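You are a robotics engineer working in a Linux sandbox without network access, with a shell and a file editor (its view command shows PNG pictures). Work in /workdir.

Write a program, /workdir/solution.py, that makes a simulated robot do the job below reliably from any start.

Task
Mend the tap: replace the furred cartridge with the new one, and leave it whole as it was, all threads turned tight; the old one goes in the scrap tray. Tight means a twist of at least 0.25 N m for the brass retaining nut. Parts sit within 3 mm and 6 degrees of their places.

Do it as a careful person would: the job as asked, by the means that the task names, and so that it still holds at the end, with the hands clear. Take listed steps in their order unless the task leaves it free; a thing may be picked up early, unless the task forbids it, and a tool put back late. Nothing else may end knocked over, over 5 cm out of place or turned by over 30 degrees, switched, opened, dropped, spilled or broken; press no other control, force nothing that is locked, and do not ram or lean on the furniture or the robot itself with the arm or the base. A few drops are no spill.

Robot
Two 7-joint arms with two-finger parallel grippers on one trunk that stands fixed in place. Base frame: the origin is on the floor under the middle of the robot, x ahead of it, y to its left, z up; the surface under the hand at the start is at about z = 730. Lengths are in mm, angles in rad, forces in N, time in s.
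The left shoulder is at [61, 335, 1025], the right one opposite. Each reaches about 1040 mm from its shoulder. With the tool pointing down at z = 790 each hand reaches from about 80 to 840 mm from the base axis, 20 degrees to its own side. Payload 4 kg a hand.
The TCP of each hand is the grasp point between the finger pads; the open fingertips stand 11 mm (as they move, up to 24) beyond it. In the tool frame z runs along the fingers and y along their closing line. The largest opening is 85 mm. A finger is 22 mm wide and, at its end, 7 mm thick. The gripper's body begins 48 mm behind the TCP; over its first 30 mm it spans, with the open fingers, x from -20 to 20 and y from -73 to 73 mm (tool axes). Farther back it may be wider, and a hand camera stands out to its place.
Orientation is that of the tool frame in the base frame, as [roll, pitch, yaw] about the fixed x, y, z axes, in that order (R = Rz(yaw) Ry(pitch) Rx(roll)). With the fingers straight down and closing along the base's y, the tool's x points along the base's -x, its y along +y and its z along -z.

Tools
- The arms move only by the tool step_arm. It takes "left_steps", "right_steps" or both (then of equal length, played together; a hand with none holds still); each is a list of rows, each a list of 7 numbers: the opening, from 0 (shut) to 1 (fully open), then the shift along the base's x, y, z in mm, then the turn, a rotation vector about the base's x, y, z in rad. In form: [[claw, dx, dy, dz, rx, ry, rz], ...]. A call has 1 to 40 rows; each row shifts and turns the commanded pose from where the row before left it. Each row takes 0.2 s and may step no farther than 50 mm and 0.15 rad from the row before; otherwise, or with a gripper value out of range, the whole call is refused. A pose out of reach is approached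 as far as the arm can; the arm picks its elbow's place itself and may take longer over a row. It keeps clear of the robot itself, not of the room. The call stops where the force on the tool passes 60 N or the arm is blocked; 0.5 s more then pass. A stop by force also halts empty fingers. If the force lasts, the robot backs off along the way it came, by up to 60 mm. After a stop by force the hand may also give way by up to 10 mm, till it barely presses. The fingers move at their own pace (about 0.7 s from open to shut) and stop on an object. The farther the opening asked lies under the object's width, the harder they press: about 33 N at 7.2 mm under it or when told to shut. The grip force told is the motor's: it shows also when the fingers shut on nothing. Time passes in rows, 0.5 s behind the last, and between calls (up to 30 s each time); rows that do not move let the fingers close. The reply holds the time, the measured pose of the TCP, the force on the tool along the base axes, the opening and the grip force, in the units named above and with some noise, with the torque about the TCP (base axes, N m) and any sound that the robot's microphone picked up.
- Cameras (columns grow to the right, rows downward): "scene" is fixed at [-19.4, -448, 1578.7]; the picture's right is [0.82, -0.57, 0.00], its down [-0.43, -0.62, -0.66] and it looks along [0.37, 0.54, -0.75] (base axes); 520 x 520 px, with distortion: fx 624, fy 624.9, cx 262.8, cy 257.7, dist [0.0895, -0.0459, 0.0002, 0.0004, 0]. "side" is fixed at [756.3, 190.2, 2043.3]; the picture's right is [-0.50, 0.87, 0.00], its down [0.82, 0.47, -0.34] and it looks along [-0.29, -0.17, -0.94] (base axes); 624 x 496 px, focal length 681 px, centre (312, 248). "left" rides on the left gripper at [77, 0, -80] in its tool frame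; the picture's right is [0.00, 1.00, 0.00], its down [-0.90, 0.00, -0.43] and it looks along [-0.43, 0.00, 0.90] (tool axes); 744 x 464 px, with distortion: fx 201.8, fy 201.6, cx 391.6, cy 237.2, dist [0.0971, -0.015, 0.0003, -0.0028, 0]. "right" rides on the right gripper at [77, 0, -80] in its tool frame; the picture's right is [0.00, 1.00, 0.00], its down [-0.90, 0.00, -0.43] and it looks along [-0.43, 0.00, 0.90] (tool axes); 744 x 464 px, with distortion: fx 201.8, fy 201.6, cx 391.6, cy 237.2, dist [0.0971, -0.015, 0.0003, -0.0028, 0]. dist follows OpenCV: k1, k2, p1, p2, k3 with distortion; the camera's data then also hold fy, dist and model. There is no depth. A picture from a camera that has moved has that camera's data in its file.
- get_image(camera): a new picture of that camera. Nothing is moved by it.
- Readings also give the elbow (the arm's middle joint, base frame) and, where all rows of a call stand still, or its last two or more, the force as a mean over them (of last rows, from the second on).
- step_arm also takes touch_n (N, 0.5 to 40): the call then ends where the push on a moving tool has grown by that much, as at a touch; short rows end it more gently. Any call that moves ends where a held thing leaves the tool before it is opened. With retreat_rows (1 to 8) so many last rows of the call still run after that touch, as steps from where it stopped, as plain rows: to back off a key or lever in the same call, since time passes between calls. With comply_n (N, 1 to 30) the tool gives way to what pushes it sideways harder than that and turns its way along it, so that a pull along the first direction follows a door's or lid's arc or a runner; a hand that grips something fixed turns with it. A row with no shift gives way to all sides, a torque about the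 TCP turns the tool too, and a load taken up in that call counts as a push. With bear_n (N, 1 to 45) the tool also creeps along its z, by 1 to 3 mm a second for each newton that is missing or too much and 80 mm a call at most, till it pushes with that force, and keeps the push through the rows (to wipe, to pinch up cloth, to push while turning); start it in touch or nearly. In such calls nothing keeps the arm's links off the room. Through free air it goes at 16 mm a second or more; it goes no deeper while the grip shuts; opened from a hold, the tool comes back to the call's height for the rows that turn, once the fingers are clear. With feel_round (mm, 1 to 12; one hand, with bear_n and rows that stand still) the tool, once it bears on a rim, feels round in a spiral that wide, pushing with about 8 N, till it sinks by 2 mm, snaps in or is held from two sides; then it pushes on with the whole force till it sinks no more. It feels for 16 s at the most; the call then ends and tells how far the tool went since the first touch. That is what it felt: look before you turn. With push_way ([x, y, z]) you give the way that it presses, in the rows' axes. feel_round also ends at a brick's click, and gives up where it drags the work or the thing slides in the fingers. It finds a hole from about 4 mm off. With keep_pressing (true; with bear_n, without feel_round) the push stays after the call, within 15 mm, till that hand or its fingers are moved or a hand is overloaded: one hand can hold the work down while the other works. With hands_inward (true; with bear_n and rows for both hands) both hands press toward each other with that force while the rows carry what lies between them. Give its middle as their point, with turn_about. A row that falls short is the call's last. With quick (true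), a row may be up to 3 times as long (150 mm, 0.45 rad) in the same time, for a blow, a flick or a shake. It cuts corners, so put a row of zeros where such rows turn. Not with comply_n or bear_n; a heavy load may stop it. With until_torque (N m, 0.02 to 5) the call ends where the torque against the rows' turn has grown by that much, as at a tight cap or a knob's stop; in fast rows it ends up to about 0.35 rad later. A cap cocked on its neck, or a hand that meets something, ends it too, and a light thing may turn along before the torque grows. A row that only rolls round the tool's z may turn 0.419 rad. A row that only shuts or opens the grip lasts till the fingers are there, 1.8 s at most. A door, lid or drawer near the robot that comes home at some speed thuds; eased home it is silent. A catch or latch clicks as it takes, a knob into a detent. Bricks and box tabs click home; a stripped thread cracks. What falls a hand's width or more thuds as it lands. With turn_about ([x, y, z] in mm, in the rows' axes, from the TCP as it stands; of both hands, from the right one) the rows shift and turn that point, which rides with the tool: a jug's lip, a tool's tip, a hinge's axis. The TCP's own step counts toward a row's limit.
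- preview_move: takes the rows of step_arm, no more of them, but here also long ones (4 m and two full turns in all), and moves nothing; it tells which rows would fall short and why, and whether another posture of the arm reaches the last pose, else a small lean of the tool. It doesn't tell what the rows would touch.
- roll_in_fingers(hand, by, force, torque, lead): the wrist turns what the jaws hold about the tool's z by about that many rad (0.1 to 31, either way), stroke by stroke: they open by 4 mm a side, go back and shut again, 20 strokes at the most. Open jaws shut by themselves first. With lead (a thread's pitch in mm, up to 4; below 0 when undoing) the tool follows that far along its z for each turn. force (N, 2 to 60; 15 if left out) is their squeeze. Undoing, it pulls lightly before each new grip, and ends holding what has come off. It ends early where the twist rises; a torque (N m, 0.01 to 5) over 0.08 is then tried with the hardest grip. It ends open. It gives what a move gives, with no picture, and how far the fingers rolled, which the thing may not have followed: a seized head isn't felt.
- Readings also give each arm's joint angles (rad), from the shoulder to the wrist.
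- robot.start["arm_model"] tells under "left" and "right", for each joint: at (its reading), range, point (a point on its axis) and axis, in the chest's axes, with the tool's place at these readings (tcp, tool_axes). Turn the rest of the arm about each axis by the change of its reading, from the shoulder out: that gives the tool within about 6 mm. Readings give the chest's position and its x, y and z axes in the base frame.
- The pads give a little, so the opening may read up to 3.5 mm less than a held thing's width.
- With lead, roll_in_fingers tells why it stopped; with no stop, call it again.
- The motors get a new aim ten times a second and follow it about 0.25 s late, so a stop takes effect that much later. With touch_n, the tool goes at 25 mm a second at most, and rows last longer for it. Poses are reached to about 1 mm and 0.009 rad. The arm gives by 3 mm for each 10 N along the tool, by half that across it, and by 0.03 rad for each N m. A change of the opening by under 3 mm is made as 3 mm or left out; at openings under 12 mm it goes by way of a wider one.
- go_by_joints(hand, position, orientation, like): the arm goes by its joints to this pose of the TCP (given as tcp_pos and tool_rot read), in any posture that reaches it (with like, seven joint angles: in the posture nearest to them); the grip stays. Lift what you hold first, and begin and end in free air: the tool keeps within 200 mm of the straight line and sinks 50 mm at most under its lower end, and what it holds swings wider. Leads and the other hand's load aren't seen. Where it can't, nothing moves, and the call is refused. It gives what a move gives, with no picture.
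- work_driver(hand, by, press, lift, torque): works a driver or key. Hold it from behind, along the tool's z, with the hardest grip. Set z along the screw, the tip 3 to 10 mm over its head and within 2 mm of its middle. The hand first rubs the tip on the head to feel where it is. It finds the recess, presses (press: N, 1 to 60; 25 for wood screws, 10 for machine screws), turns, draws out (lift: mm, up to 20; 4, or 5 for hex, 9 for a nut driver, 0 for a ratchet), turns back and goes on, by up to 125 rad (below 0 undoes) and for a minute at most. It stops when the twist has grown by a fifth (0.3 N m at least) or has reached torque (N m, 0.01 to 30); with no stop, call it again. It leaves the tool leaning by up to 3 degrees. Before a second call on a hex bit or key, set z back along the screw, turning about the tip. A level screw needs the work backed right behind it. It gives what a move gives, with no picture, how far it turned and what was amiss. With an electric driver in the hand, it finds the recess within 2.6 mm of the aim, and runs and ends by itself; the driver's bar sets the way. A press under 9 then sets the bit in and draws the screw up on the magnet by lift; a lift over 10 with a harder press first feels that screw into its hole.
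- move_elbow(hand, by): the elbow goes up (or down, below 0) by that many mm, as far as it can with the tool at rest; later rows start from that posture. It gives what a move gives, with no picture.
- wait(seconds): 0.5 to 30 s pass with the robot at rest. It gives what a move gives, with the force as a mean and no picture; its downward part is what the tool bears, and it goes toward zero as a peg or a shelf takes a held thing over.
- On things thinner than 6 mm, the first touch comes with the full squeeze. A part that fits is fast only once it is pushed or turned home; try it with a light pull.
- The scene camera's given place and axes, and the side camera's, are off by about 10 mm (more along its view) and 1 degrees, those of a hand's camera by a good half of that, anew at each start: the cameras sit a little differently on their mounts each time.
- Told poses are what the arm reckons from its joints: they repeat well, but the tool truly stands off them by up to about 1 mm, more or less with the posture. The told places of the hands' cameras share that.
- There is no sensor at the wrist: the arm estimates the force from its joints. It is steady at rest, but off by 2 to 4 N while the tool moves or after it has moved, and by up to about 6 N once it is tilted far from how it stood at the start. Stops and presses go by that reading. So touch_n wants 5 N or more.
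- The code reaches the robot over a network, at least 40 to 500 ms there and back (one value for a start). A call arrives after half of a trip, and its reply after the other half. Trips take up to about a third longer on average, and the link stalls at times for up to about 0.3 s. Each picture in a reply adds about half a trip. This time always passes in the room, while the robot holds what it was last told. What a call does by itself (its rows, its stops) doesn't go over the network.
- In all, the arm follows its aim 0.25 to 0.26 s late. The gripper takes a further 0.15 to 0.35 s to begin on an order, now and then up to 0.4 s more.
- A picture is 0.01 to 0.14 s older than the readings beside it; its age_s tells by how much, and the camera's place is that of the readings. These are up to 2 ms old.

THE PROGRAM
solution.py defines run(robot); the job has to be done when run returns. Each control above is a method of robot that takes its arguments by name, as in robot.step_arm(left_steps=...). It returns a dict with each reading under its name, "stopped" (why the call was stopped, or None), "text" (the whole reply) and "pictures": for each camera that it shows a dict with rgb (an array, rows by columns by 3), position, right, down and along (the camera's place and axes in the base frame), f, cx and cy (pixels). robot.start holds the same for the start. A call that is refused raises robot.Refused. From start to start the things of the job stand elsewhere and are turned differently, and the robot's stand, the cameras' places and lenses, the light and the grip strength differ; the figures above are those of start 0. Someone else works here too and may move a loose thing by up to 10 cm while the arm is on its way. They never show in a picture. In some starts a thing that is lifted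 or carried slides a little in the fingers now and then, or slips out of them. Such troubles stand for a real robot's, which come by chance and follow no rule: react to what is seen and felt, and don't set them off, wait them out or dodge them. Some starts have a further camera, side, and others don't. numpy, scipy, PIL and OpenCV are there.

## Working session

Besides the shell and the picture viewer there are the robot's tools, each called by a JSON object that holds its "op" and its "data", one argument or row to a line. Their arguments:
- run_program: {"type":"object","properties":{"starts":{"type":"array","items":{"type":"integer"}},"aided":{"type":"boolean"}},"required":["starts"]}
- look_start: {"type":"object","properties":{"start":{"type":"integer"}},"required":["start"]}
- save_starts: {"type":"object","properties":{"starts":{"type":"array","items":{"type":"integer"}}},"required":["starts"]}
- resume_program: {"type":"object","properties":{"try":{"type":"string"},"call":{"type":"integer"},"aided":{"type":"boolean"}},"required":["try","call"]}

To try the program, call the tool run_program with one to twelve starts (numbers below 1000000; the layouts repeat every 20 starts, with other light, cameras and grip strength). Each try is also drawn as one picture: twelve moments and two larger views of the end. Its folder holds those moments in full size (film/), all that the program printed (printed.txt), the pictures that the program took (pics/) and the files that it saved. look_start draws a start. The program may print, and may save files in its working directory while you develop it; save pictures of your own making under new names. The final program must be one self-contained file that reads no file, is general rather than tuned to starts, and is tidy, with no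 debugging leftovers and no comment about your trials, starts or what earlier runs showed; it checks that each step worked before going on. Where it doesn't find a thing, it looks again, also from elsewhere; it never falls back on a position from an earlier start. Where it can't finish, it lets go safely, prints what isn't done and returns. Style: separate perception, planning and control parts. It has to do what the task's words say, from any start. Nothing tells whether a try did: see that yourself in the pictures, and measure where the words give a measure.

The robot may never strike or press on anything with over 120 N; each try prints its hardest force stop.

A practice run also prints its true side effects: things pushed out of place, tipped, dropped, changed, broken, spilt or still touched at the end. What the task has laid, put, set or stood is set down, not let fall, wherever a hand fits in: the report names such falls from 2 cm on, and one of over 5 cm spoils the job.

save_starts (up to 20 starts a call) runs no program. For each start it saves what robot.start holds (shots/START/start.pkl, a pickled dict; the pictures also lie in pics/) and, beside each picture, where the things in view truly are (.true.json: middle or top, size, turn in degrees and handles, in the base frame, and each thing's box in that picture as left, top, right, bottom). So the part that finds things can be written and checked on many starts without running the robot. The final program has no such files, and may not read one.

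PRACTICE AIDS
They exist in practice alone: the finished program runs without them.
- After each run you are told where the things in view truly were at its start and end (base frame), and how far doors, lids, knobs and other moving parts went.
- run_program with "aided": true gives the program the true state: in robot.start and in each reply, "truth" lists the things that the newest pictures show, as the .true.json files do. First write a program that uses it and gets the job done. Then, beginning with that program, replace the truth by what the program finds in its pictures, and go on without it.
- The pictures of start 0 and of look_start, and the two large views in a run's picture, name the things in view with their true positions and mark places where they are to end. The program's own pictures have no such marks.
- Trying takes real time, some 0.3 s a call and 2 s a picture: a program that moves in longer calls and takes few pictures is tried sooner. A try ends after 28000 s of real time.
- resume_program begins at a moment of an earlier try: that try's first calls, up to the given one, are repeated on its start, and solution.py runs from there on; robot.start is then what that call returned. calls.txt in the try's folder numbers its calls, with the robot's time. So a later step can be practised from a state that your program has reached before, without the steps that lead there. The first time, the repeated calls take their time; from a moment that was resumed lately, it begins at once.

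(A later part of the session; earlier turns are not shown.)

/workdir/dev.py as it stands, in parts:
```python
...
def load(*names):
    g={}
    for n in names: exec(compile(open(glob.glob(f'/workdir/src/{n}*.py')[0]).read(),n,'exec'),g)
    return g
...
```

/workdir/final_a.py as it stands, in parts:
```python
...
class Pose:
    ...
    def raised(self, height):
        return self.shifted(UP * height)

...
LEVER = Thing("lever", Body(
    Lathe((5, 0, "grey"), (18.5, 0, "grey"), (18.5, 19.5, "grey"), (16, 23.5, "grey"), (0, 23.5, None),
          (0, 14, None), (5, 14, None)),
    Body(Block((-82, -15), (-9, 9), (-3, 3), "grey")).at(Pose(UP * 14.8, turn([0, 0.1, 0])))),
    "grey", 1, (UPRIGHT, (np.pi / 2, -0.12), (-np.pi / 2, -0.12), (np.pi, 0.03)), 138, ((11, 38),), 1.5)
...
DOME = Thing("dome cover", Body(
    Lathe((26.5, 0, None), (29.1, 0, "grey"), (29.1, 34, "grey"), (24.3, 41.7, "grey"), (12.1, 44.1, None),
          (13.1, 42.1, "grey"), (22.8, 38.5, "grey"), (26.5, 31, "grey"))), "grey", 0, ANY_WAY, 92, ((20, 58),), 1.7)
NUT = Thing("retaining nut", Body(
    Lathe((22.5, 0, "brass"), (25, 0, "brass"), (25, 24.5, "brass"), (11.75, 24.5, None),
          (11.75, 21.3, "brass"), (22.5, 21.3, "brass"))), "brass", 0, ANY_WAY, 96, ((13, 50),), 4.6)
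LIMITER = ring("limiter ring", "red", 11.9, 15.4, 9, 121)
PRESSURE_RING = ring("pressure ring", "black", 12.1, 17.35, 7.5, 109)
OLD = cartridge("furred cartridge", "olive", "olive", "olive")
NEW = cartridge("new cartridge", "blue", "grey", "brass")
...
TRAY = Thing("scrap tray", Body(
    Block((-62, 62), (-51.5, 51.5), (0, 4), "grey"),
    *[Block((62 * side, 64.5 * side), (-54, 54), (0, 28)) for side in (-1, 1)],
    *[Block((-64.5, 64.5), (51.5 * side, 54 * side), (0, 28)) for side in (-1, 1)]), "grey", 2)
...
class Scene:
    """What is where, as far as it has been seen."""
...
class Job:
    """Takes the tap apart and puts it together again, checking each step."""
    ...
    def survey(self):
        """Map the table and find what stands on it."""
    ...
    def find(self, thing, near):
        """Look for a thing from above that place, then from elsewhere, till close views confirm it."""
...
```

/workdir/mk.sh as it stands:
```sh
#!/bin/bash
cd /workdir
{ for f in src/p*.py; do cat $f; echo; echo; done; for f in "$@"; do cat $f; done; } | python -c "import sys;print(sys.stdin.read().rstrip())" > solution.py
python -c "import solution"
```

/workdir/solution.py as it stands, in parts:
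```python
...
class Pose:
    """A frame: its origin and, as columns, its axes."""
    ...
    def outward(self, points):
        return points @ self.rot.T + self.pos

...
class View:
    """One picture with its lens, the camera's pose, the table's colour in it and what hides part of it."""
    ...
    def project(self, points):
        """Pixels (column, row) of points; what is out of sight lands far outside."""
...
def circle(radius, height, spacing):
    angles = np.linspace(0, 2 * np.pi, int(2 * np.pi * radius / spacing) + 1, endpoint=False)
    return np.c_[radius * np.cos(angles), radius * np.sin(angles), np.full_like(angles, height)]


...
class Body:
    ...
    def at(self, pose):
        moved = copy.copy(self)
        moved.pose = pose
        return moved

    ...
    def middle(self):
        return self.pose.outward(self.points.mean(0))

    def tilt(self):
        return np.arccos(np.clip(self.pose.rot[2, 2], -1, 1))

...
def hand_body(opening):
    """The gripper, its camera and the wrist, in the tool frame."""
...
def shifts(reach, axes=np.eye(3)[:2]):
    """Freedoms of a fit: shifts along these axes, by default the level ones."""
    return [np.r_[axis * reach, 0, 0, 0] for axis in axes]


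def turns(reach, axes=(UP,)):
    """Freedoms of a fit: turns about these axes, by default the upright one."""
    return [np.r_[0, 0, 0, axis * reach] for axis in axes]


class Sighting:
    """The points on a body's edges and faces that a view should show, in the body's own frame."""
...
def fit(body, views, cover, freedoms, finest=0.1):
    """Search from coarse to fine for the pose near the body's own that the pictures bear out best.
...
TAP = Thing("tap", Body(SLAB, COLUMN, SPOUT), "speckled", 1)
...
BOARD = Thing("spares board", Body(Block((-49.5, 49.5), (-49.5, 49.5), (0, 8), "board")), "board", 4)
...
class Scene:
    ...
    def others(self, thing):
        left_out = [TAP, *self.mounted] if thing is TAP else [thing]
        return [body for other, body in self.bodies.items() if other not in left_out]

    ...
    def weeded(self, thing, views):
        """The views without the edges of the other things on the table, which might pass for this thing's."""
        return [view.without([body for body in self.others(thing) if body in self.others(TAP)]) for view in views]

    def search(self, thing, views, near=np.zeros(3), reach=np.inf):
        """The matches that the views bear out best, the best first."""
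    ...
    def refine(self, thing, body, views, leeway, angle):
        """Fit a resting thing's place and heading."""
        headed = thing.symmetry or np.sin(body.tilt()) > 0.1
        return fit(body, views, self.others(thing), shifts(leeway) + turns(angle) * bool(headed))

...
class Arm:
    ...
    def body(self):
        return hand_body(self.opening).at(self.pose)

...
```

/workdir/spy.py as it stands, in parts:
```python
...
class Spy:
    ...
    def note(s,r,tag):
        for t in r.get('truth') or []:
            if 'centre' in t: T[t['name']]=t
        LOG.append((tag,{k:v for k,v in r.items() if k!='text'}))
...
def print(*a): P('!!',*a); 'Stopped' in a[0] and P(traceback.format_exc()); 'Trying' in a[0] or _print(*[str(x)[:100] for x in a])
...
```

{"op": "run_program", "data": {
  "starts": [1202,1203,1204,1205,1206,1215,1216,1217,1200,1201,1218,1219]
}}

```text
start 1202: the program ran to its end; ended at 1124 s after 547 calls; force stops 0; side effects: none; picture: runs/050_start1202/film.png
truly, at the start (base frame, mm): new cartridge middle [367.0, 184.0, 769.0], turned 95.0 degrees; chrome dome cover middle [531.0, -70.0, 845.0], turned -90.0 degrees; chrome tap lever middle [500.0, -70.0, 881.0], turned -90.0 degrees; scrap tray top [505.0, -385.0, 734.0], turned -85.0 degrees; spares board middle [499.0, 164.0, 734.0], turned -71.0 degrees; mixer tap body middle [515.0, -70.0, 783.0], turned -90.0 degrees; scrap tray middle [505.0, -385.0, 744.0], turned -85.0 degrees
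truly, at the end (base frame, mm): new cartridge middle [532.0, -70.0, 841.0], turned 94.0 degrees; chrome dome cover middle [531.0, -70.0, 845.0], turned -88.0 degrees; chrome tap lever middle [500.0, -69.0, 881.0], turned -91.0 degrees; furred cartridge middle [506.0, -384.0, 773.0], turned -90.0 degrees; scrap tray top [505.0, -385.0, 734.0], turned -85.0 degrees; scrap tray middle [505.0, -385.0, 744.0], turned -85.0 degrees; spares board middle [499.0, 164.0, 734.0], turned -71.0 degrees; mixer tap body middle [515.0, -70.0, 783.0], turned -90.0 degrees
Trying again: the right hand did not arrive (stopped in row 8 (right hand): the held thing left the tool; the commanded pose is now the measured one)
Trying again: the lever does not come to rest where it should
The tap is mended.

start 1203: the program ran to its end; ended at 730 s after 462 calls; force stops 0; side effects: none; picture: runs/050_start1203/film.png
truly, at the start (base frame, mm): new cartridge middle [485.0, 341.0, 747.0], turned -38.0 degrees; chrome dome cover middle [581.0, -20.0, 845.0], turned -90.0 degrees; chrome tap lever middle [550.0, -20.0, 881.0], turned -90.0 degrees; scrap tray top [484.0, -320.0, 734.0], turned -116.0 degrees; scrap tray middle [484.0, -320.0, 744.0], turned -116.0 degrees; mixer tap body middle [565.0, -20.0, 783.0], turned -90.0 degrees; spares board middle [435.0, 235.0, 734.0], turned -128.0 degrees; mixer tap leaflet middle [872.0, -123.0, 863.0], turned -108.0 degrees
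truly, at the end (base frame, mm): new cartridge middle [582.0, -20.0, 841.0], turned -101.0 degrees; chrome dome cover middle [581.0, -20.0, 845.0], turned -84.0 degrees; chrome tap lever middle [550.0, -20.0, 881.0], turned -90.0 degrees; furred cartridge middle [484.0, -320.0, 773.0], turned -90.0 degrees; scrap tray top [484.0, -320.0, 734.0], turned -116.0 degrees; scrap tray middle [484.0, -320.0, 744.0], turned -116.0 degrees; spares board middle [435.0, 235.0, 734.0], turned -128.0 degrees
Trying again: the left hand did not arrive (stopped in row 9 (left hand): the held thing left the tool; the commanded pose is now the measured one)
The tap is mended.

start 1204: the program ran to its end; ended at 722 s after 465 calls; force stops 0; side effects: none; picture: runs/050_start1204/film.png
truly, at the start (base frame, mm): new cartridge middle [465.0, 299.0, 769.0], turned 154.0 degrees; chrome dome cover middle [631.0, -70.0, 845.0], turned -90.0 degrees; chrome tap lever middle [600.0, -70.0, 881.0], turned -90.0 degrees; scrap tray top [513.0, -376.0, 734.0], turned -56.0 degrees; scrap tray middle [513.0, -376.0, 744.0], turned -56.0 degrees; mixer tap body middle [615.0, -70.0, 783.0], turned -90.0 degrees; spares board middle [543.0, 158.0, 734.0], turned -80.0 degrees
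truly, at the end (base frame, mm): new cartridge middle [631.0, -70.0, 841.0], turned 153.0 degrees; black pressure ring middle [632.0, -69.0, 843.0], turned -63.0 degrees; red limiter ring middle [631.0, -70.0, 855.0], turned -89.0 degrees; brass retaining nut middle [631.0, -70.0, 838.0], turned -121.0 degrees; chrome dome cover middle [631.0, -70.0, 845.0], turned -90.0 degrees; chrome tap lever middle [599.0, -70.0, 881.0], turned -90.0 degrees; furred cartridge middle [514.0, -376.0, 773.0], turned -90.0 degrees; scrap tray top [513.0, -376.0, 734.0], turned -56.0 degrees; scrap tray middle [513.0, -376.0, 744.0], turned -56.0 degrees; spares board middle [543.0, 158.0, 734.0], turned -80.0 degrees; mixer tap body middle [615.0, -70.0, 783.0], turned -90.0 degrees
Trying again: the fingers shut to 0.0 mm on the pressure ring
The tap is mended.

start 1205: the program ran to its end; ended at 755 s after 463 calls; force stops 0; side effects: none; picture: runs/050_start1205/film.png
truly, at the start (base frame, mm): new cartridge middle [537.0, 193.0, 747.0], turned 104.0 degrees; chrome dome cover middle [531.0, -70.0, 845.0], turned -90.0 degrees; chrome tap lever middle [500.0, -70.0, 881.0], turned -90.0 degrees; scrap tray top [531.0, -312.0, 734.0], turned -123.0 degrees; scrap tray middle [531.0, -312.0, 744.0], turned -123.0 degrees; spares board middle [424.0, 217.0, 734.0], turned -78.0 degrees; mixer tap body middle [515.0, -70.0, 783.0], turned -90.0 degrees
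truly, at the end (base frame, mm): new cartridge middle [532.0, -70.0, 841.0], turned 108.0 degrees; chrome dome cover middle [531.0, -70.0, 845.0], turned -91.0 degrees; chrome tap lever middle [500.0, -70.0, 881.0], turned -90.0 degrees; furred cartridge middle [531.0, -313.0, 773.0], turned -90.0 degrees; scrap tray top [531.0, -312.0, 734.0], turned -123.0 degrees; scrap tray middle [531.0, -312.0, 744.0], turned -123.0 degrees; spares board middle [424.0, 217.0, 734.0], turned -78.0 degrees; mixer tap body middle [515.0, -70.0, 783.0], turned -90.0 degrees
The tap is mended.

start 1206: the program ran to its end; ended at 745 s after 412 calls; force stops 0; side effects: none; picture: runs/050_start1206/film.png
truly, at the start (base frame, mm): new cartridge middle [419.0, 389.0, 769.0], turned -72.0 degrees; chrome dome cover middle [431.0, -20.0, 845.0], turned -90.0 degrees; chrome tap lever middle [400.0, -20.0, 881.0], turned -90.0 degrees; scrap tray top [303.0, -336.0, 734.0], turned -86.0 degrees; spares board middle [401.0, 287.0, 734.0], turned -105.0 degrees; mixer tap body middle [415.0, -20.0, 783.0], turned -90.0 degrees; scrap tray middle [303.0, -336.0, 744.0], turned -86.0 degrees; mixer tap leaflet middle [719.0, -121.0, 863.0], turned -82.0 degrees
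truly, at the end (base frame, mm): new cartridge middle [431.0, -21.0, 841.0], turned -72.0 degrees; chrome dome cover middle [431.0, -20.0, 845.0], turned -89.0 degrees; chrome tap lever middle [400.0, -21.0, 881.0], turned -90.0 degrees; furred cartridge middle [306.0, -336.0, 773.0], turned 150.0 degrees; scrap tray top [303.0, -336.0, 734.0], turned -86.0 degrees; spares board middle [401.0, 287.0, 734.0], turned -105.0 degrees; scrap tray middle [303.0, -336.0, 744.0], turned -86.0 degrees; mixer tap leaflet middle [719.0, -121.0, 863.0], turned -82.0 degrees
The tap is mended.

start 1215: the program ran to its end; ended at 767 s after 473 calls; force stops 0; side effects: none; picture: runs/050_start1215/film.png
truly, at the start (base frame, mm): new cartridge middle [456.0, 155.0, 747.0], turned 159.0 degrees; chrome dome cover middle [531.0, -70.0, 845.0], turned -90.0 degrees; chrome tap lever middle [500.0, -70.0, 881.0], turned -90.0 degrees; scrap tray top [391.0, -339.0, 734.0], turned -77.0 degrees; scrap tray middle [391.0, -339.0, 744.0], turned -77.0 degrees; mixer tap body middle [515.0, -70.0, 783.0], turned -90.0 degrees; spares board middle [468.0, 264.0, 734.0], turned -111.0 degrees
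truly, at the end (base frame, mm): new cartridge middle [531.0, -69.0, 841.0], turned -146.0 degrees; chrome dome cover middle [531.0, -70.0, 845.0], turned -88.0 degrees; chrome tap lever middle [500.0, -70.0, 881.0], turned -90.0 degrees; furred cartridge middle [391.0, -339.0, 773.0], turned -90.0 degrees; scrap tray top [391.0, -339.0, 734.0], turned -77.0 degrees; spares board middle [468.0, 264.0, 734.0], turned -111.0 degrees; scrap tray middle [391.0, -339.0, 744.0], turned -77.0 degrees; mixer tap body middle [515.0, -70.0, 783.0], turned -90.0 degrees
Trying again: the left hand did not arrive (stopped in row 28 (left hand): the held thing left the tool; the commanded pose is now the measured one)
Trying again: the fingers shut to 0.0 mm on the limiter ring
The tap is mended.

start 1216: the program ran to its end; ended at 908 s after 481 calls; force stops 0; side effects: none; picture: runs/050_start1216/film.png
truly, at the start (base frame, mm): new cartridge middle [309.0, 185.0, 747.0], turned 67.0 degrees; chrome dome cover middle [431.0, -70.0, 845.0], turned -90.0 degrees; chrome tap lever middle [400.0, -70.0, 881.0], turned -90.0 degrees; scrap tray top [390.0, -321.0, 734.0], turned -110.0 degrees; scrap tray middle [390.0, -321.0, 744.0], turned -110.0 degrees; spares board middle [422.0, 165.0, 734.0], turned -111.0 degrees; mixer tap leaflet middle [696.0, -198.0, 863.0], turned -79.0 degrees; mixer tap body middle [415.0, -70.0, 783.0], turned -90.0 degrees
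truly, at the end (base frame, mm): new cartridge middle [432.0, -70.0, 841.0], turned 41.0 degrees; chrome dome cover middle [431.0, -70.0, 845.0], turned -90.0 degrees; chrome tap lever middle [400.0, -70.0, 881.0], turned -91.0 degrees; furred cartridge middle [391.0, -322.0, 773.0], turned -90.0 degrees; scrap tray top [390.0, -321.0, 734.0], turned -110.0 degrees; scrap tray middle [390.0, -321.0, 744.0], turned -110.0 degrees; mixer tap leaflet middle [696.0, -198.0, 863.0], turned -79.0 degrees; spares board middle [422.0, 165.0, 734.0], turned -111.0 degrees; mixer tap body middle [416.0, -70.0, 783.0], turned -90.0 degrees
The tap is mended.

start 1217: the program ran to its end; ended at 734 s after 442 calls; force stops 0; side effects: none; picture: runs/050_start1217/film.png
truly, at the start (base frame, mm): new cartridge middle [560.0, 363.0, 777.0], turned 6.0 degrees; chrome dome cover middle [581.0, 80.0, 845.0], turned -90.0 degrees; chrome tap lever middle [550.0, 80.0, 881.0], turned -90.0 degrees; scrap tray top [485.0, -227.0, 734.0], turned -114.0 degrees; mixer tap body middle [565.0, 80.0, 783.0], turned -90.0 degrees; spares board middle [592.0, 386.0, 734.0], turned -67.0 degrees; scrap tray middle [485.0, -227.0, 744.0], turned -114.0 degrees
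truly, at the end (base frame, mm): new cartridge middle [582.0, 80.0, 841.0], turned 7.0 degrees; red limiter ring middle [581.0, 80.0, 855.0], turned -90.0 degrees; chrome dome cover middle [581.0, 80.0, 845.0], turned -98.0 degrees; chrome tap lever middle [550.0, 81.0, 881.0], turned -91.0 degrees; furred cartridge middle [485.0, -226.0, 773.0], turned -90.0 degrees; scrap tray top [485.0, -227.0, 734.0], turned -114.0 degrees; scrap tray middle [485.0, -227.0, 744.0], turned -114.0 degrees; spares board middle [592.0, 386.0, 734.0], turned -67.0 degrees; mixer tap body middle [565.0, 80.0, 783.0], turned -91.0 degrees
The tap is mended.

start 1200: the program ran to its end; ended at 807 s after 464 calls; force stops 0; side effects: none; picture: runs/050_start1200/film.png
truly, at the start (base frame, mm): new cartridge middle [309.0, 232.0, 747.0], turned 56.0 degrees; chrome dome cover middle [431.0, -20.0, 845.0], turned -90.0 degrees; chrome tap lever middle [400.0, -20.0, 881.0], turned -90.0 degrees; scrap tray top [407.0, -274.0, 734.0], turned -119.0 degrees; scrap tray middle [407.0, -274.0, 744.0], turned -119.0 degrees; spares board middle [427.0, 207.0, 734.0], turned -126.0 degrees; mixer tap body middle [415.0, -20.0, 783.0], turned -90.0 degrees; mixer tap leaflet middle [694.0, 91.0, 863.0], turned -95.0 degrees
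truly, at the end (base frame, mm): new cartridge middle [432.0, -20.0, 841.0], turned 169.0 degrees; chrome dome cover middle [431.0, -20.0, 845.0], turned -90.0 degrees; chrome tap lever middle [400.0, -20.0, 881.0], turned -90.0 degrees; furred cartridge middle [408.0, -275.0, 773.0], turned -90.0 degrees; scrap tray top [407.0, -274.0, 734.0], turned -119.0 degrees; scrap tray middle [407.0, -274.0, 744.0], turned -119.0 degrees; spares board middle [427.0, 207.0, 734.0], turned -126.0 degrees; mixer tap leaflet middle [694.0, 91.0, 863.0], turned -95.0 degrees
The tap is mended.

start 1201: the program ran to its end; ended at 728 s after 456 calls; force stops 0; side effects: none; picture: runs/050_start1201/film.png
truly, at the start (base frame, mm): new cartridge middle [552.0, 160.0, 769.0], turned -35.0 degrees; chrome dome cover middle [581.0, -70.0, 845.0], turned -90.0 degrees; chrome tap lever middle [550.0, -70.0, 881.0], turned -90.0 degrees; scrap tray top [530.0, -333.0, 734.0], turned -127.0 degrees; scrap tray middle [530.0, -333.0, 744.0], turned -127.0 degrees; mixer tap body middle [565.0, -70.0, 783.0], turned -90.0 degrees; spares board middle [592.0, 263.0, 734.0], turned -128.0 degrees
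truly, at the end (base frame, mm): new cartridge middle [581.0, -70.0, 841.0], turned -34.0 degrees; chrome dome cover middle [581.0, -70.0, 845.0], turned -89.0 degrees; chrome tap lever middle [549.0, -70.0, 881.0], turned -90.0 degrees; furred cartridge middle [531.0, -333.0, 773.0], turned -89.0 degrees; scrap tray top [530.0, -333.0, 734.0], turned -127.0 degrees; scrap tray middle [530.0, -333.0, 744.0], turned -127.0 degrees; spares board middle [592.0, 263.0, 734.0], turned -128.0 degrees; mixer tap body middle [565.0, -70.0, 783.0], turned -90.0 degrees
Trying again: the fingers shut to 0.0 mm on the pressure ring
The tap is mended.

start 1218: the program ran to its end; ended at 856 s after 437 calls; force stops 0; side effects: none; picture: runs/050_start1218/film.png
truly, at the start (base frame, mm): new cartridge middle [628.0, 308.0, 769.0], turned -9.0 degrees; chrome dome cover middle [581.0, -20.0, 845.0], turned -90.0 degrees; chrome tap lever middle [550.0, -20.0, 881.0], turned -90.0 degrees; scrap tray top [491.0, -342.0, 734.0], turned -83.0 degrees; spares board middle [478.0, 224.0, 734.0], turned -76.0 degrees; mixer tap body middle [565.0, -20.0, 783.0], turned -90.0 degrees; scrap tray middle [491.0, -342.0, 744.0], turned -83.0 degrees
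truly, at the end (base frame, mm): new cartridge middle [582.0, -21.0, 841.0], turned -10.0 degrees; chrome dome cover middle [582.0, -21.0, 845.0], turned -119.0 degrees; chrome tap lever middle [550.0, -21.0, 881.0], turned -89.0 degrees; furred cartridge middle [491.0, -342.0, 773.0], turned -90.0 degrees; scrap tray top [491.0, -342.0, 734.0], turned -83.0 degrees; scrap tray middle [491.0, -342.0, 744.0], turned -83.0 degrees; spares board middle [478.0, 224.0, 734.0], turned -76.0 degrees
The tap is mended.

start 1219: the program ran to its end; ended at 674 s after 433 calls; force stops 0; side effects: none; picture: runs/050_start1219/film.png
truly, at the start (base frame, mm): new cartridge middle [455.0, 315.0, 777.0], turned -128.0 degrees; chrome dome cover middle [481.0, -20.0, 845.0], turned -90.0 degrees; chrome tap lever middle [450.0, -20.0, 881.0], turned -90.0 degrees; scrap tray top [464.0, -338.0, 734.0], turned -87.0 degrees; mixer tap body middle [465.0, -20.0, 783.0], turned -90.0 degrees; scrap tray middle [464.0, -338.0, 744.0], turned -87.0 degrees; spares board middle [486.0, 294.0, 734.0], turned -109.0 degrees; mixer tap leaflet middle [737.0, -2.0, 863.0], turned -94.0 degrees
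truly, at the end (base frame, mm): new cartridge middle [483.0, -20.0, 841.0], turned -128.0 degrees; chrome dome cover middle [482.0, -21.0, 845.0], turned -89.0 degrees; chrome tap lever middle [451.0, -20.0, 881.0], turned -91.0 degrees; furred cartridge middle [464.0, -339.0, 773.0], turned -90.0 degrees; scrap tray top [464.0, -338.0, 734.0], turned -87.0 degrees; scrap tray middle [464.0, -338.0, 744.0], turned -87.0 degrees; spares board middle [486.0, 294.0, 734.0], turned -109.0 degrees
The tap is mended.
```

View /workdir/runs/050_start1202/film.png

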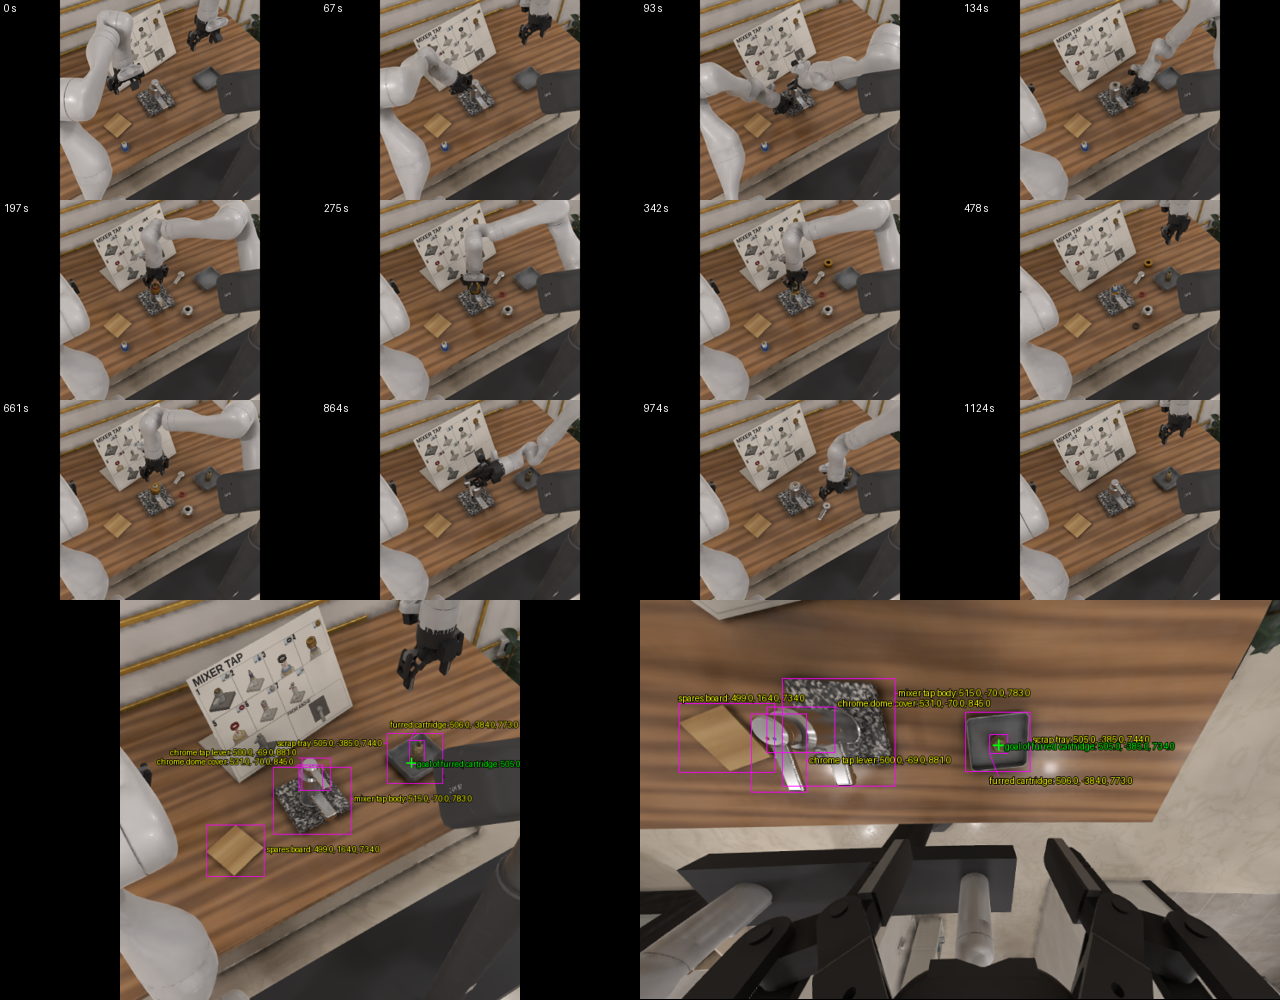

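```bash
cd /workdir; ls runs/050_start1202 runs/050_start1202/film; head -3 runs/050_start1202/calls.txt | cut -c1-300; ls runs/050_start1202/pics | tail -4; f=$(ls shots/*/pics/*scene.true.json | head -1); python -c "
import json,sys
d=json.load(open('$f'))
for x in (d if isinstance(d,list) else d.get('things',d)): print(str(x)[:330])"
```

```text
runs/050_start1202:
calls.txt
film
film.png
pics
printed.txt
solution.py

runs/050_start1202/film:
00_0s.png
01_67s.png
02_93s.png
03_134s.png
04_197s.png
05_275s.png
06_342s.png
07_478s.png
08_661s.png
09_864s.png
10_974s.png
11_1124s.png
1 8.1 s go_by_joints
2 16.1 s go_by_joints
3 17.1 s step_arm
593_right.json
593_right.png
595_right.json
595_right.png
{'name': 'new cartridge', 'centre': [309.0, 232.0, 747.0], 'size': [35.0, 35.0, 79.0], 'yaw': 56.0, 'tilt': 90, 'foot_top_z': [727.0, 768.0], 'box': [173, 239, 217, 259]}
{'name': 'chrome dome cover', 'centre': [431.0, -20.0, 845.0], 'size': [58.0, 58.0, 45.0], 'yaw': -90.0, 'tilt': 0, 'foot_top_z': [822.0, 867.0], 'box': [322, 253, 361, 293]}
{'name': 'chrome tap lever', 'centre': [400.0, -20.0, 881.0], 'size': [38.0, 101.0, 26.0], 'yaw': -90.0, 'tilt': 0, 'foot_top_z': [868.0, 894.0], 'box': [297, 242, 356, 280]}
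{'name': 'scrap tray', 'top': [407.0, -274.0, 734.0], 'size': [120.0, 100.0], 'yaw': -119.0}
{'name': 'scrap tray', 'centre': [407.0, -274.0, 744.0], 'size': [130.0, 110.0, 28.0], 'yaw': -119.0, 'tilt': 0, 'foot_top_z': [730.0, 758.0]}
{'name': 'mixer tap body', 'centre': [415.0, -20.0, 783.0], 'size': [150.0, 182.0, 105.0], 'yaw': -90.0, 'tilt': 0, 'foot_top_z': [730.0, 835.0], 'box': [274, 272, 402, 366]}
{'name': 'spares board', 'centre': [427.0, 207.0, 734.0], 'size': [100.0, 100.0, 8.0], 'yaw': -126.0, 'tilt': 0, 'foot_top_z': [730.0, 738.0], 'box': [228, 213, 284, 255]}
{'name': 'mixer tap leaflet', 'centre': [694.0, 91.0, 863.0], 'size': [420.0, 193.0, 265.0], 'yaw': -95.0, 'tilt': 0, 'foot_top_z': [730.0, 995.0], 'box': [303, 22, 478, 306]}
```

```bash
cd /workdir && python - <<'E'
import glob,numpy as np
from PIL import Image,ImageDraw
ds=sorted(glob.glob('runs/050*'))
W=Image.new('RGB',(4*400,3*400))
for i,d in enumerate(ds):
    im=Image.open(sorted(glob.glob(d+'/film/*'))[-1]).convert('RGB').resize((400,400)); ImageDraw.Draw(im).text((5,5),d[-4:],fill='yellow'); W.paste(im,(i%4*400,i//4*400))
W.save('view/ends050.png')
ps=sorted(glob.glob('runs/050_start1202/pics/*.png')); print([p.split('/')[-1][:-4] for p in ps[-30:]])
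ps=ps[-24:]
W=Image.new('RGB',(4*400,6*250))
for i,p in enumerate(ps):
    im=Image.open(p).convert('RGB').resize((400,250)); ImageDraw.Draw(im).text((5,5),p.split('/')[-1],fill='yellow'); W.paste(im,(i%4*400,i//4*250))
W.save('view/lever1202.png')
E
```

```text
['418_right', '421_right', '446_right', '449_right', '455_right', '466_right', '469_right', '471_right', '474_right', '480_right', '484_right', '494_left', '496_left', '500_left', '504_left', '509_left', '521_right', '524_right', '526_right', '529_right', '535_right', '538_right', '549_left', '551_left', '556_left', '561_right', '567_right', '571_right', '593_right', '595_right']
```

View /workdir/view/ends050.png

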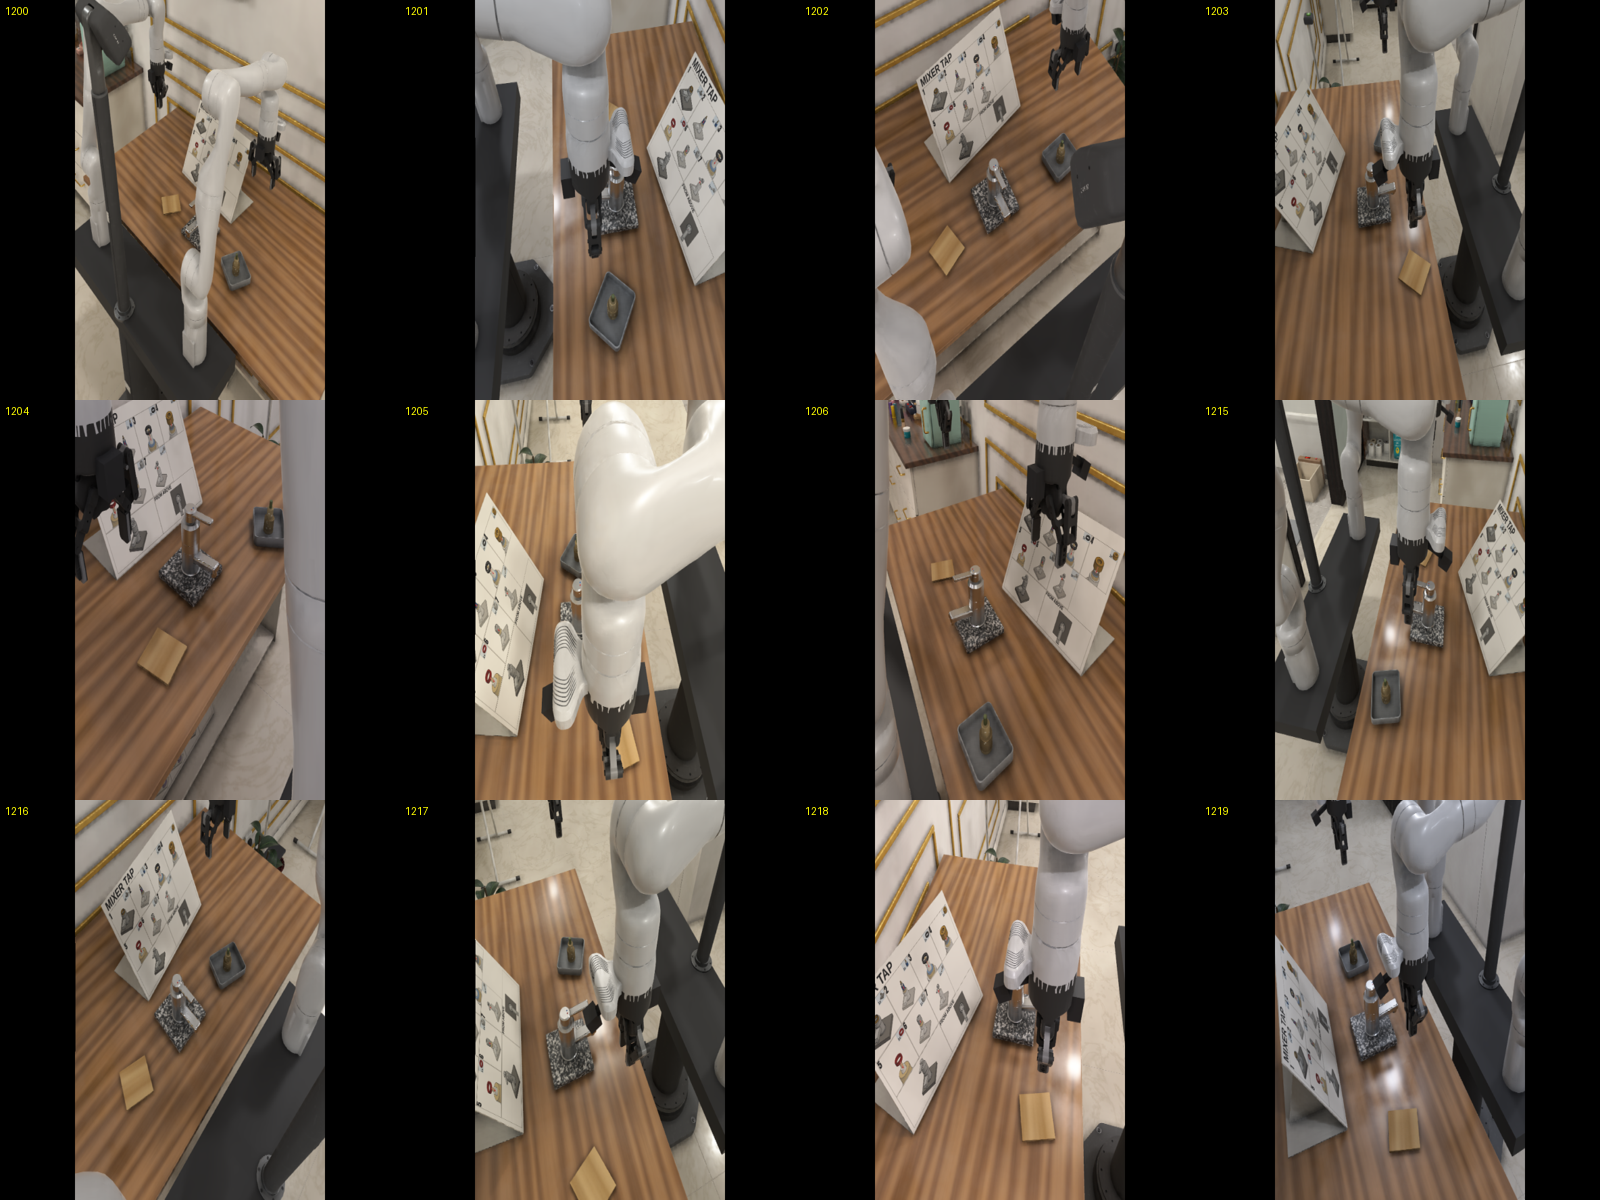

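View /workdir/view/lever1202.png

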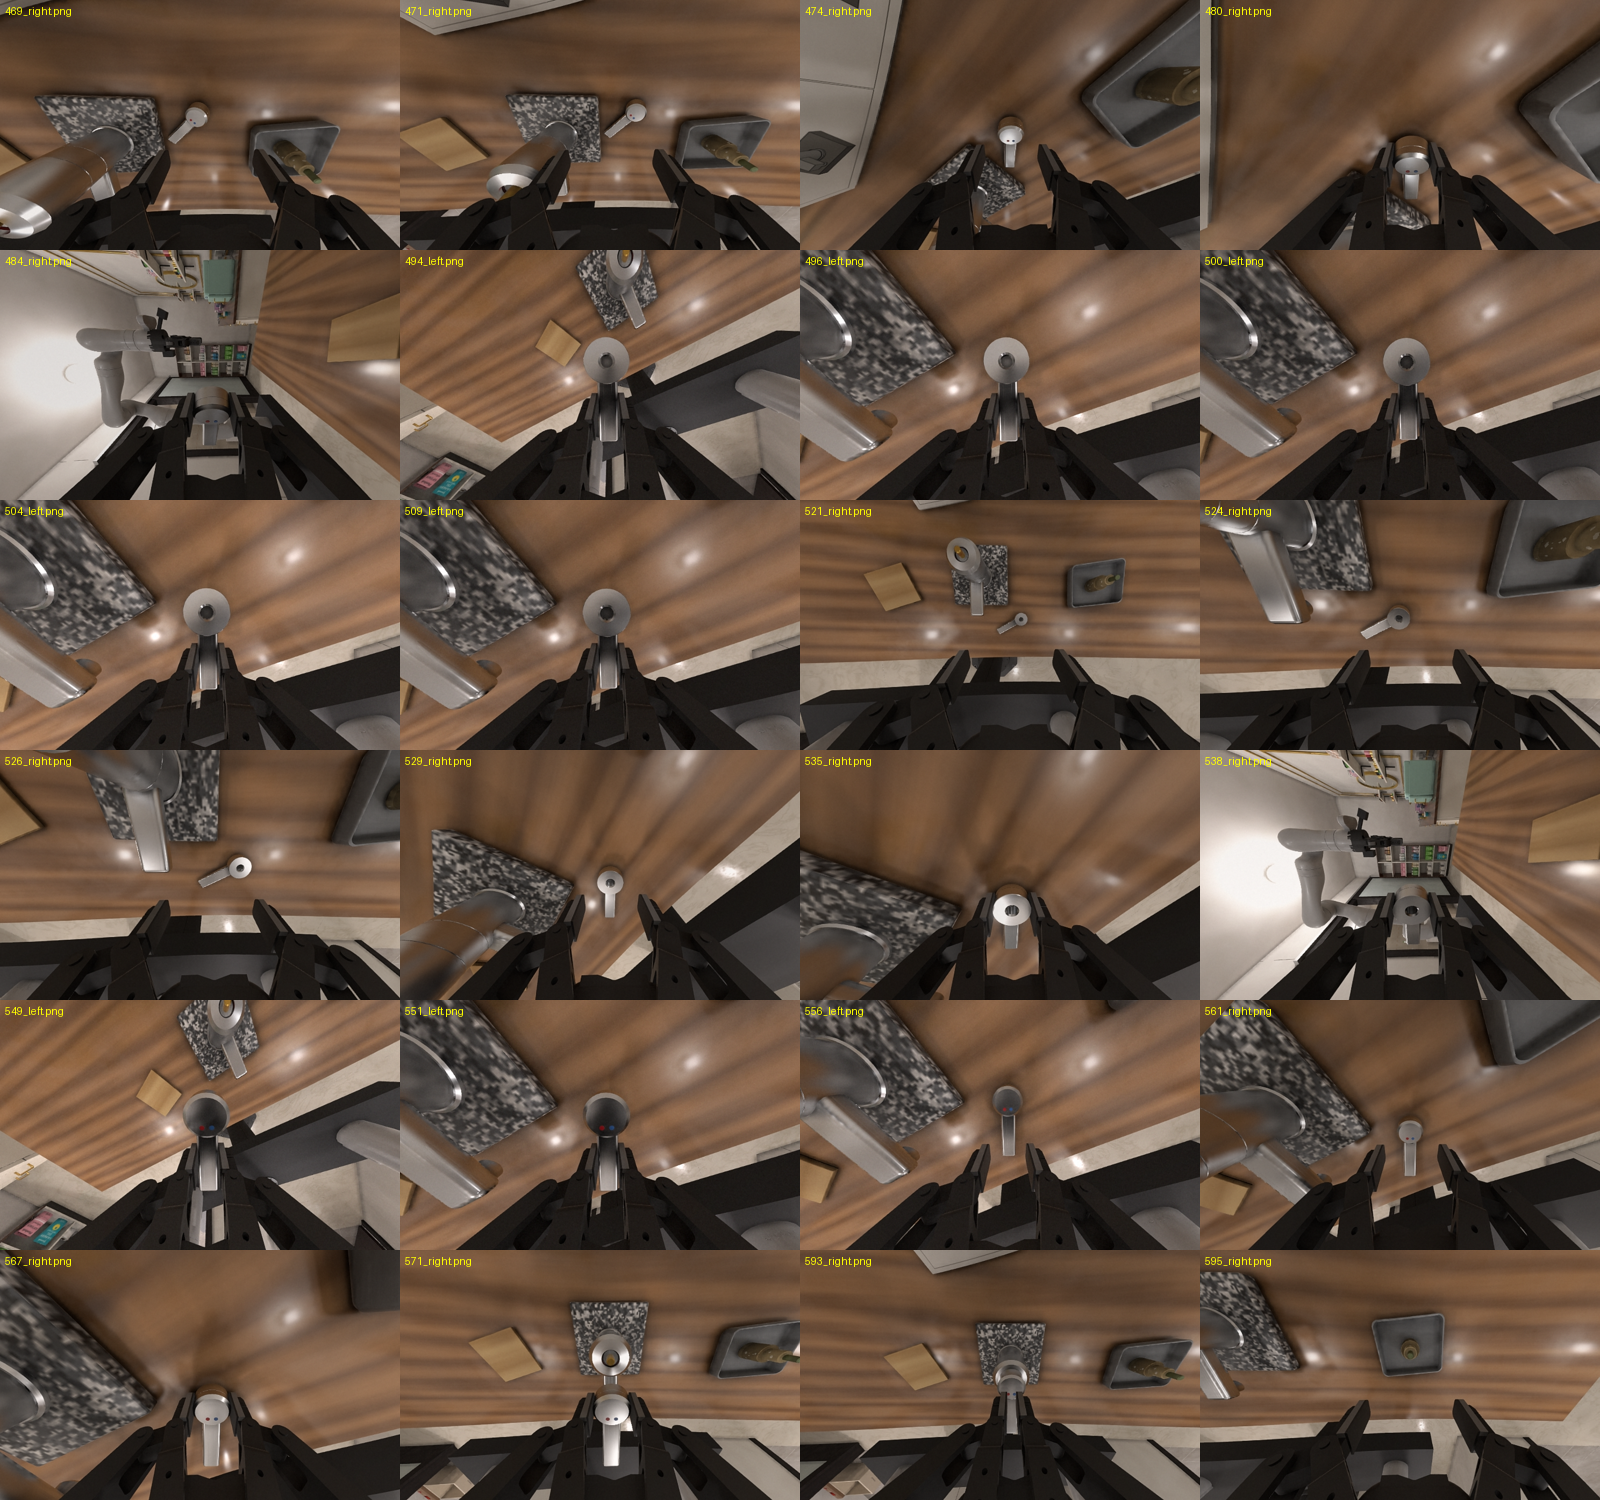

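```bash
cd /workdir && sed -n '405,432p' runs/050_start1202/calls.txt | tr '\n' ';'; cat > res2.py <<'E'

def _run(robot):
    job=Job(robot); S=job.scene; S.mounted=[NEW,PRESSURE_RING,NUT,LIMITER,DOME]
    spot=S.spot; S.spot=lambda th,v: True if th is NEW else spot(th,v)
    job.survey(); S.note(OLD,S.bodies[TRAY].pose.raised(4))
    ex=S.examine
    def examine(thing,views,near):
        pickle.dump((S,views,near),open('ex.pkl','wb'))
        return ex(thing,views,near)
    del S.spot
    Scene.examine2=Scene.examine
    old=Scene.examine
    def new(self,thing,views,near):
        pickle.dump(({t.name:(b.pose.pos,b.pose.rot) for t,b in self.bodies.items()},self.bare,self.top,self.tall,[(v.rgb.astype(np.uint8),v.focal,v.centre,v.dist,v.camera.pos,v.camera.rot,v.wood,[(c.pose.pos,c.pose.rot) for c in v.cover]) for v in views],near,T),open('ex.pkl','wb'))
        return old(self,thing,views,near)
    Scene.examine=new
    job.find(LEVER,np.array([560,-200,740.]))
E
./mk.sh spy.py res2.py
```

```text
405 762.1 s step_arm;406 764.7 s step_arm;407 766.1 s step_arm;408 768.2 s step_arm;409 768.6 s get_image;410 770.6 s step_arm;411 773.0 s step_arm;412 774.0 s step_arm;413 775.4 s step_arm;414 775.7 s preview_move;415 777.1 s step_arm;416 781.0 s step_arm;417 782.2 s go_by_joints;418 786.3 s step_arm;419 786.6 s get_image;420 819.7 s step_arm;421 820.1 s get_image;422 823.0 s step_arm;423 823.3 s get_image;424 844.2 s preview_move;425 847.6 s step_arm;426 847.9 s get_image;427 848.8 s preview_move;428 849.8 s step_arm;429 852.4 s step_arm;430 853.8 s step_arm;431 856.0 s step_arm;432 856.4 s get_image;
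```

{"op": "resume_program", "data": {
  "try": "050_start1202",
  "call": 417,
  "aided": true
}}

```text
start 1202: the program ran to its end; ended at 872 s after 18 calls; force stops 0; side effects: none; picture: runs/051_start1202/film.png
truly, at the start (base frame, mm): new cartridge middle [367.0, 184.0, 769.0], turned 95.0 degrees; chrome dome cover middle [531.0, -70.0, 845.0], turned -90.0 degrees; chrome tap lever middle [500.0, -70.0, 881.0], turned -90.0 degrees; scrap tray top [505.0, -385.0, 734.0], turned -85.0 degrees; spares board middle [499.0, 164.0, 734.0], turned -71.0 degrees; mixer tap body middle [515.0, -70.0, 783.0], turned -90.0 degrees; scrap tray middle [505.0, -385.0, 744.0], turned -85.0 degrees
truly, at the end (base frame, mm): new cartridge middle [532.0, -70.0, 841.0], turned 94.0 degrees; red limiter ring middle [531.0, -69.0, 855.0], turned -91.0 degrees; chrome dome cover middle [531.0, -70.0, 845.0], turned -88.0 degrees; chrome tap lever middle [557.0, -195.0, 739.0], turned -134.0 degrees; furred cartridge middle [506.0, -384.0, 773.0], turned -90.0 degrees; scrap tray top [505.0, -385.0, 734.0], turned -85.0 degrees; mixer tap body middle [515.0, -70.0, 783.0], turned -90.0 degrees; mixer tap leaflet middle [817.0, -116.0, 863.0], turned -78.0 degrees; scrap tray middle [505.0, -385.0, 744.0], turned -85.0 degrees; spares board middle [499.0, 164.0, 734.0], turned -71.0 degrees
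```

```bash
cd /workdir && grep '^\*' runs/051_start1202/out.txt | tail -4; ./mk.sh; cat > t48.py <<'E'
import pickle,sys
from solution import *
def load(f):
    poses,bare,top,tall,vs,near,T=pickle.load(open(f,'rb'))
    S=Scene(); S.bare,S.top,S.tall=bare,top,tall; S.mounted=[NEW,PRESSURE_RING,NUT,LIMITER,DOME]
    for t in (TAP,TRAY,BOARD,OLD):
        if t.name in poses: S.note(t,Pose(*poses[t.name]))
    views=[View(dict(rgb=rgb,f=fo[0],fy=fo[1],cx=ce[0],cy=ce[1],dist=d),Pose(p,r),w,[hand_body(85).at(Pose(*c)) for c in cov]) for rgb,fo,ce,d,p,r,w,cov in vs]
    return S,views,near,T
ms=lambda m:'m%.2f(e%.2f w%.2f c%.2f s%.2f) tilt %.0f %s'%(m.merit,m.edges,m.worst,m.colours,m.share,np.degrees(m.body.tilt()),np.round(m.body.middle()))
if __name__=='__main__':
    S,views,near,T=load('runs/051_start1202/ex.pkl'); print(T['chrome tap lever'])
    R=S.search(LEVER,views,near,15)
    for m in R[:8]: print(ms(m))
    V=S.weeded(LEVER,views)
    starts={round(m.body.tilt()):m.body for m in reversed(R)}
    fr=shifts(7,np.eye(3))+turns(0.45,np.eye(3)[:2]); A=[]
    for b in starts.values():
        m=S.refine(LEVER,fit(b,V,S.others(LEVER),fr).body,V,2,0.1); print('askew',ms(m)); A.append(m)
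    from PIL import Image
    tiles=[]
    up=[m for m in R if m.body.tilt()<1][:1]; dn=[m for m in R if m.body.tilt()>2][:1]
    for v in views:
        row=[]
        for m in [None]+up+dn+A[:3]:
            c=v.project(near[None])[0].astype(int); k=3
            im=cv2.resize(v.rgb[c[1]-50:c[1]+50,c[0]-50:c[0]+50].astype(np.uint8),None,fx=k,fy=k,interpolation=cv2.INTER_CUBIC)
            if m:
                s=Sighting(m.body,v,[])
                for p in v.project(m.body.pose.outward(s.edges)): cv2.circle(im,tuple(np.round((p-c+50+.5)*k-.5).astype(int).tolist()),1,(0,255,0),-1)
            row.append(im)
        tiles.append(np.hstack(row))
    Image.fromarray(np.vstack(tiles)).save('view/lv.png')
E
python t48.py
```

```text
* search spares board ['m0.86(e0.86 w0.87 c0.96 s1.00) [497. 163. 734.]'] err [-2.1 -1.   0. ] tilt 0/0 3s
* search lever ['m0.72(e0.77 w0.55 c0.75 s1.00) [ 566. -203.  744.]'] err [-1.3  2.1  4. ] tilt 0/16 70s
* search lever ['m0.47(e0.49 w0.36 c0.62 s1.00) [ 567. -203.  744.]'] err [-0.3  2.8  4. ] tilt 0/16 17s
* examine lever True m0.54(e0.60 w0.41 c0.67 s1.00) err [-0.3  2.8  4. ] tilt 0/16
{'name': 'chrome tap lever', 'centre': [557.0, -195.0, 739.0], 'size': [38.0, 101.0, 26.0], 'yaw': -134.0, 'tilt': 16, 'foot_top_z': [713.0, 765.0]}
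m0.47(e0.49 w0.36 c0.62 s1.00) tilt 0 [ 567. -203.  744.]
m0.47(e0.49 w0.36 c0.62 s1.00) tilt 0 [ 567. -203.  744.]
m0.47(e0.49 w0.36 c0.62 s1.00) tilt 0 [ 567. -203.  744.]
m0.46(e0.56 w0.36 c0.66 s1.00) tilt 178 [ 568. -205.  741.]
m0.46(e0.49 w0.36 c0.62 s1.00) tilt 0 [ 567. -203.  744.]
m0.46(e0.49 w0.36 c0.62 s1.00) tilt 0 [ 567. -203.  744.]
m0.46(e0.49 w0.36 c0.61 s1.00) tilt 0 [ 567. -203.  744.]
m0.46(e0.49 w0.36 c0.62 s1.00) tilt 0 [ 567. -203.  744.]
askew m0.43(e0.56 w0.33 c0.70 s1.00) tilt 18 [ 562. -205.  735.]
askew m0.54(e0.60 w0.41 c0.67 s1.00) tilt 176 [ 564. -204.  739.]
```

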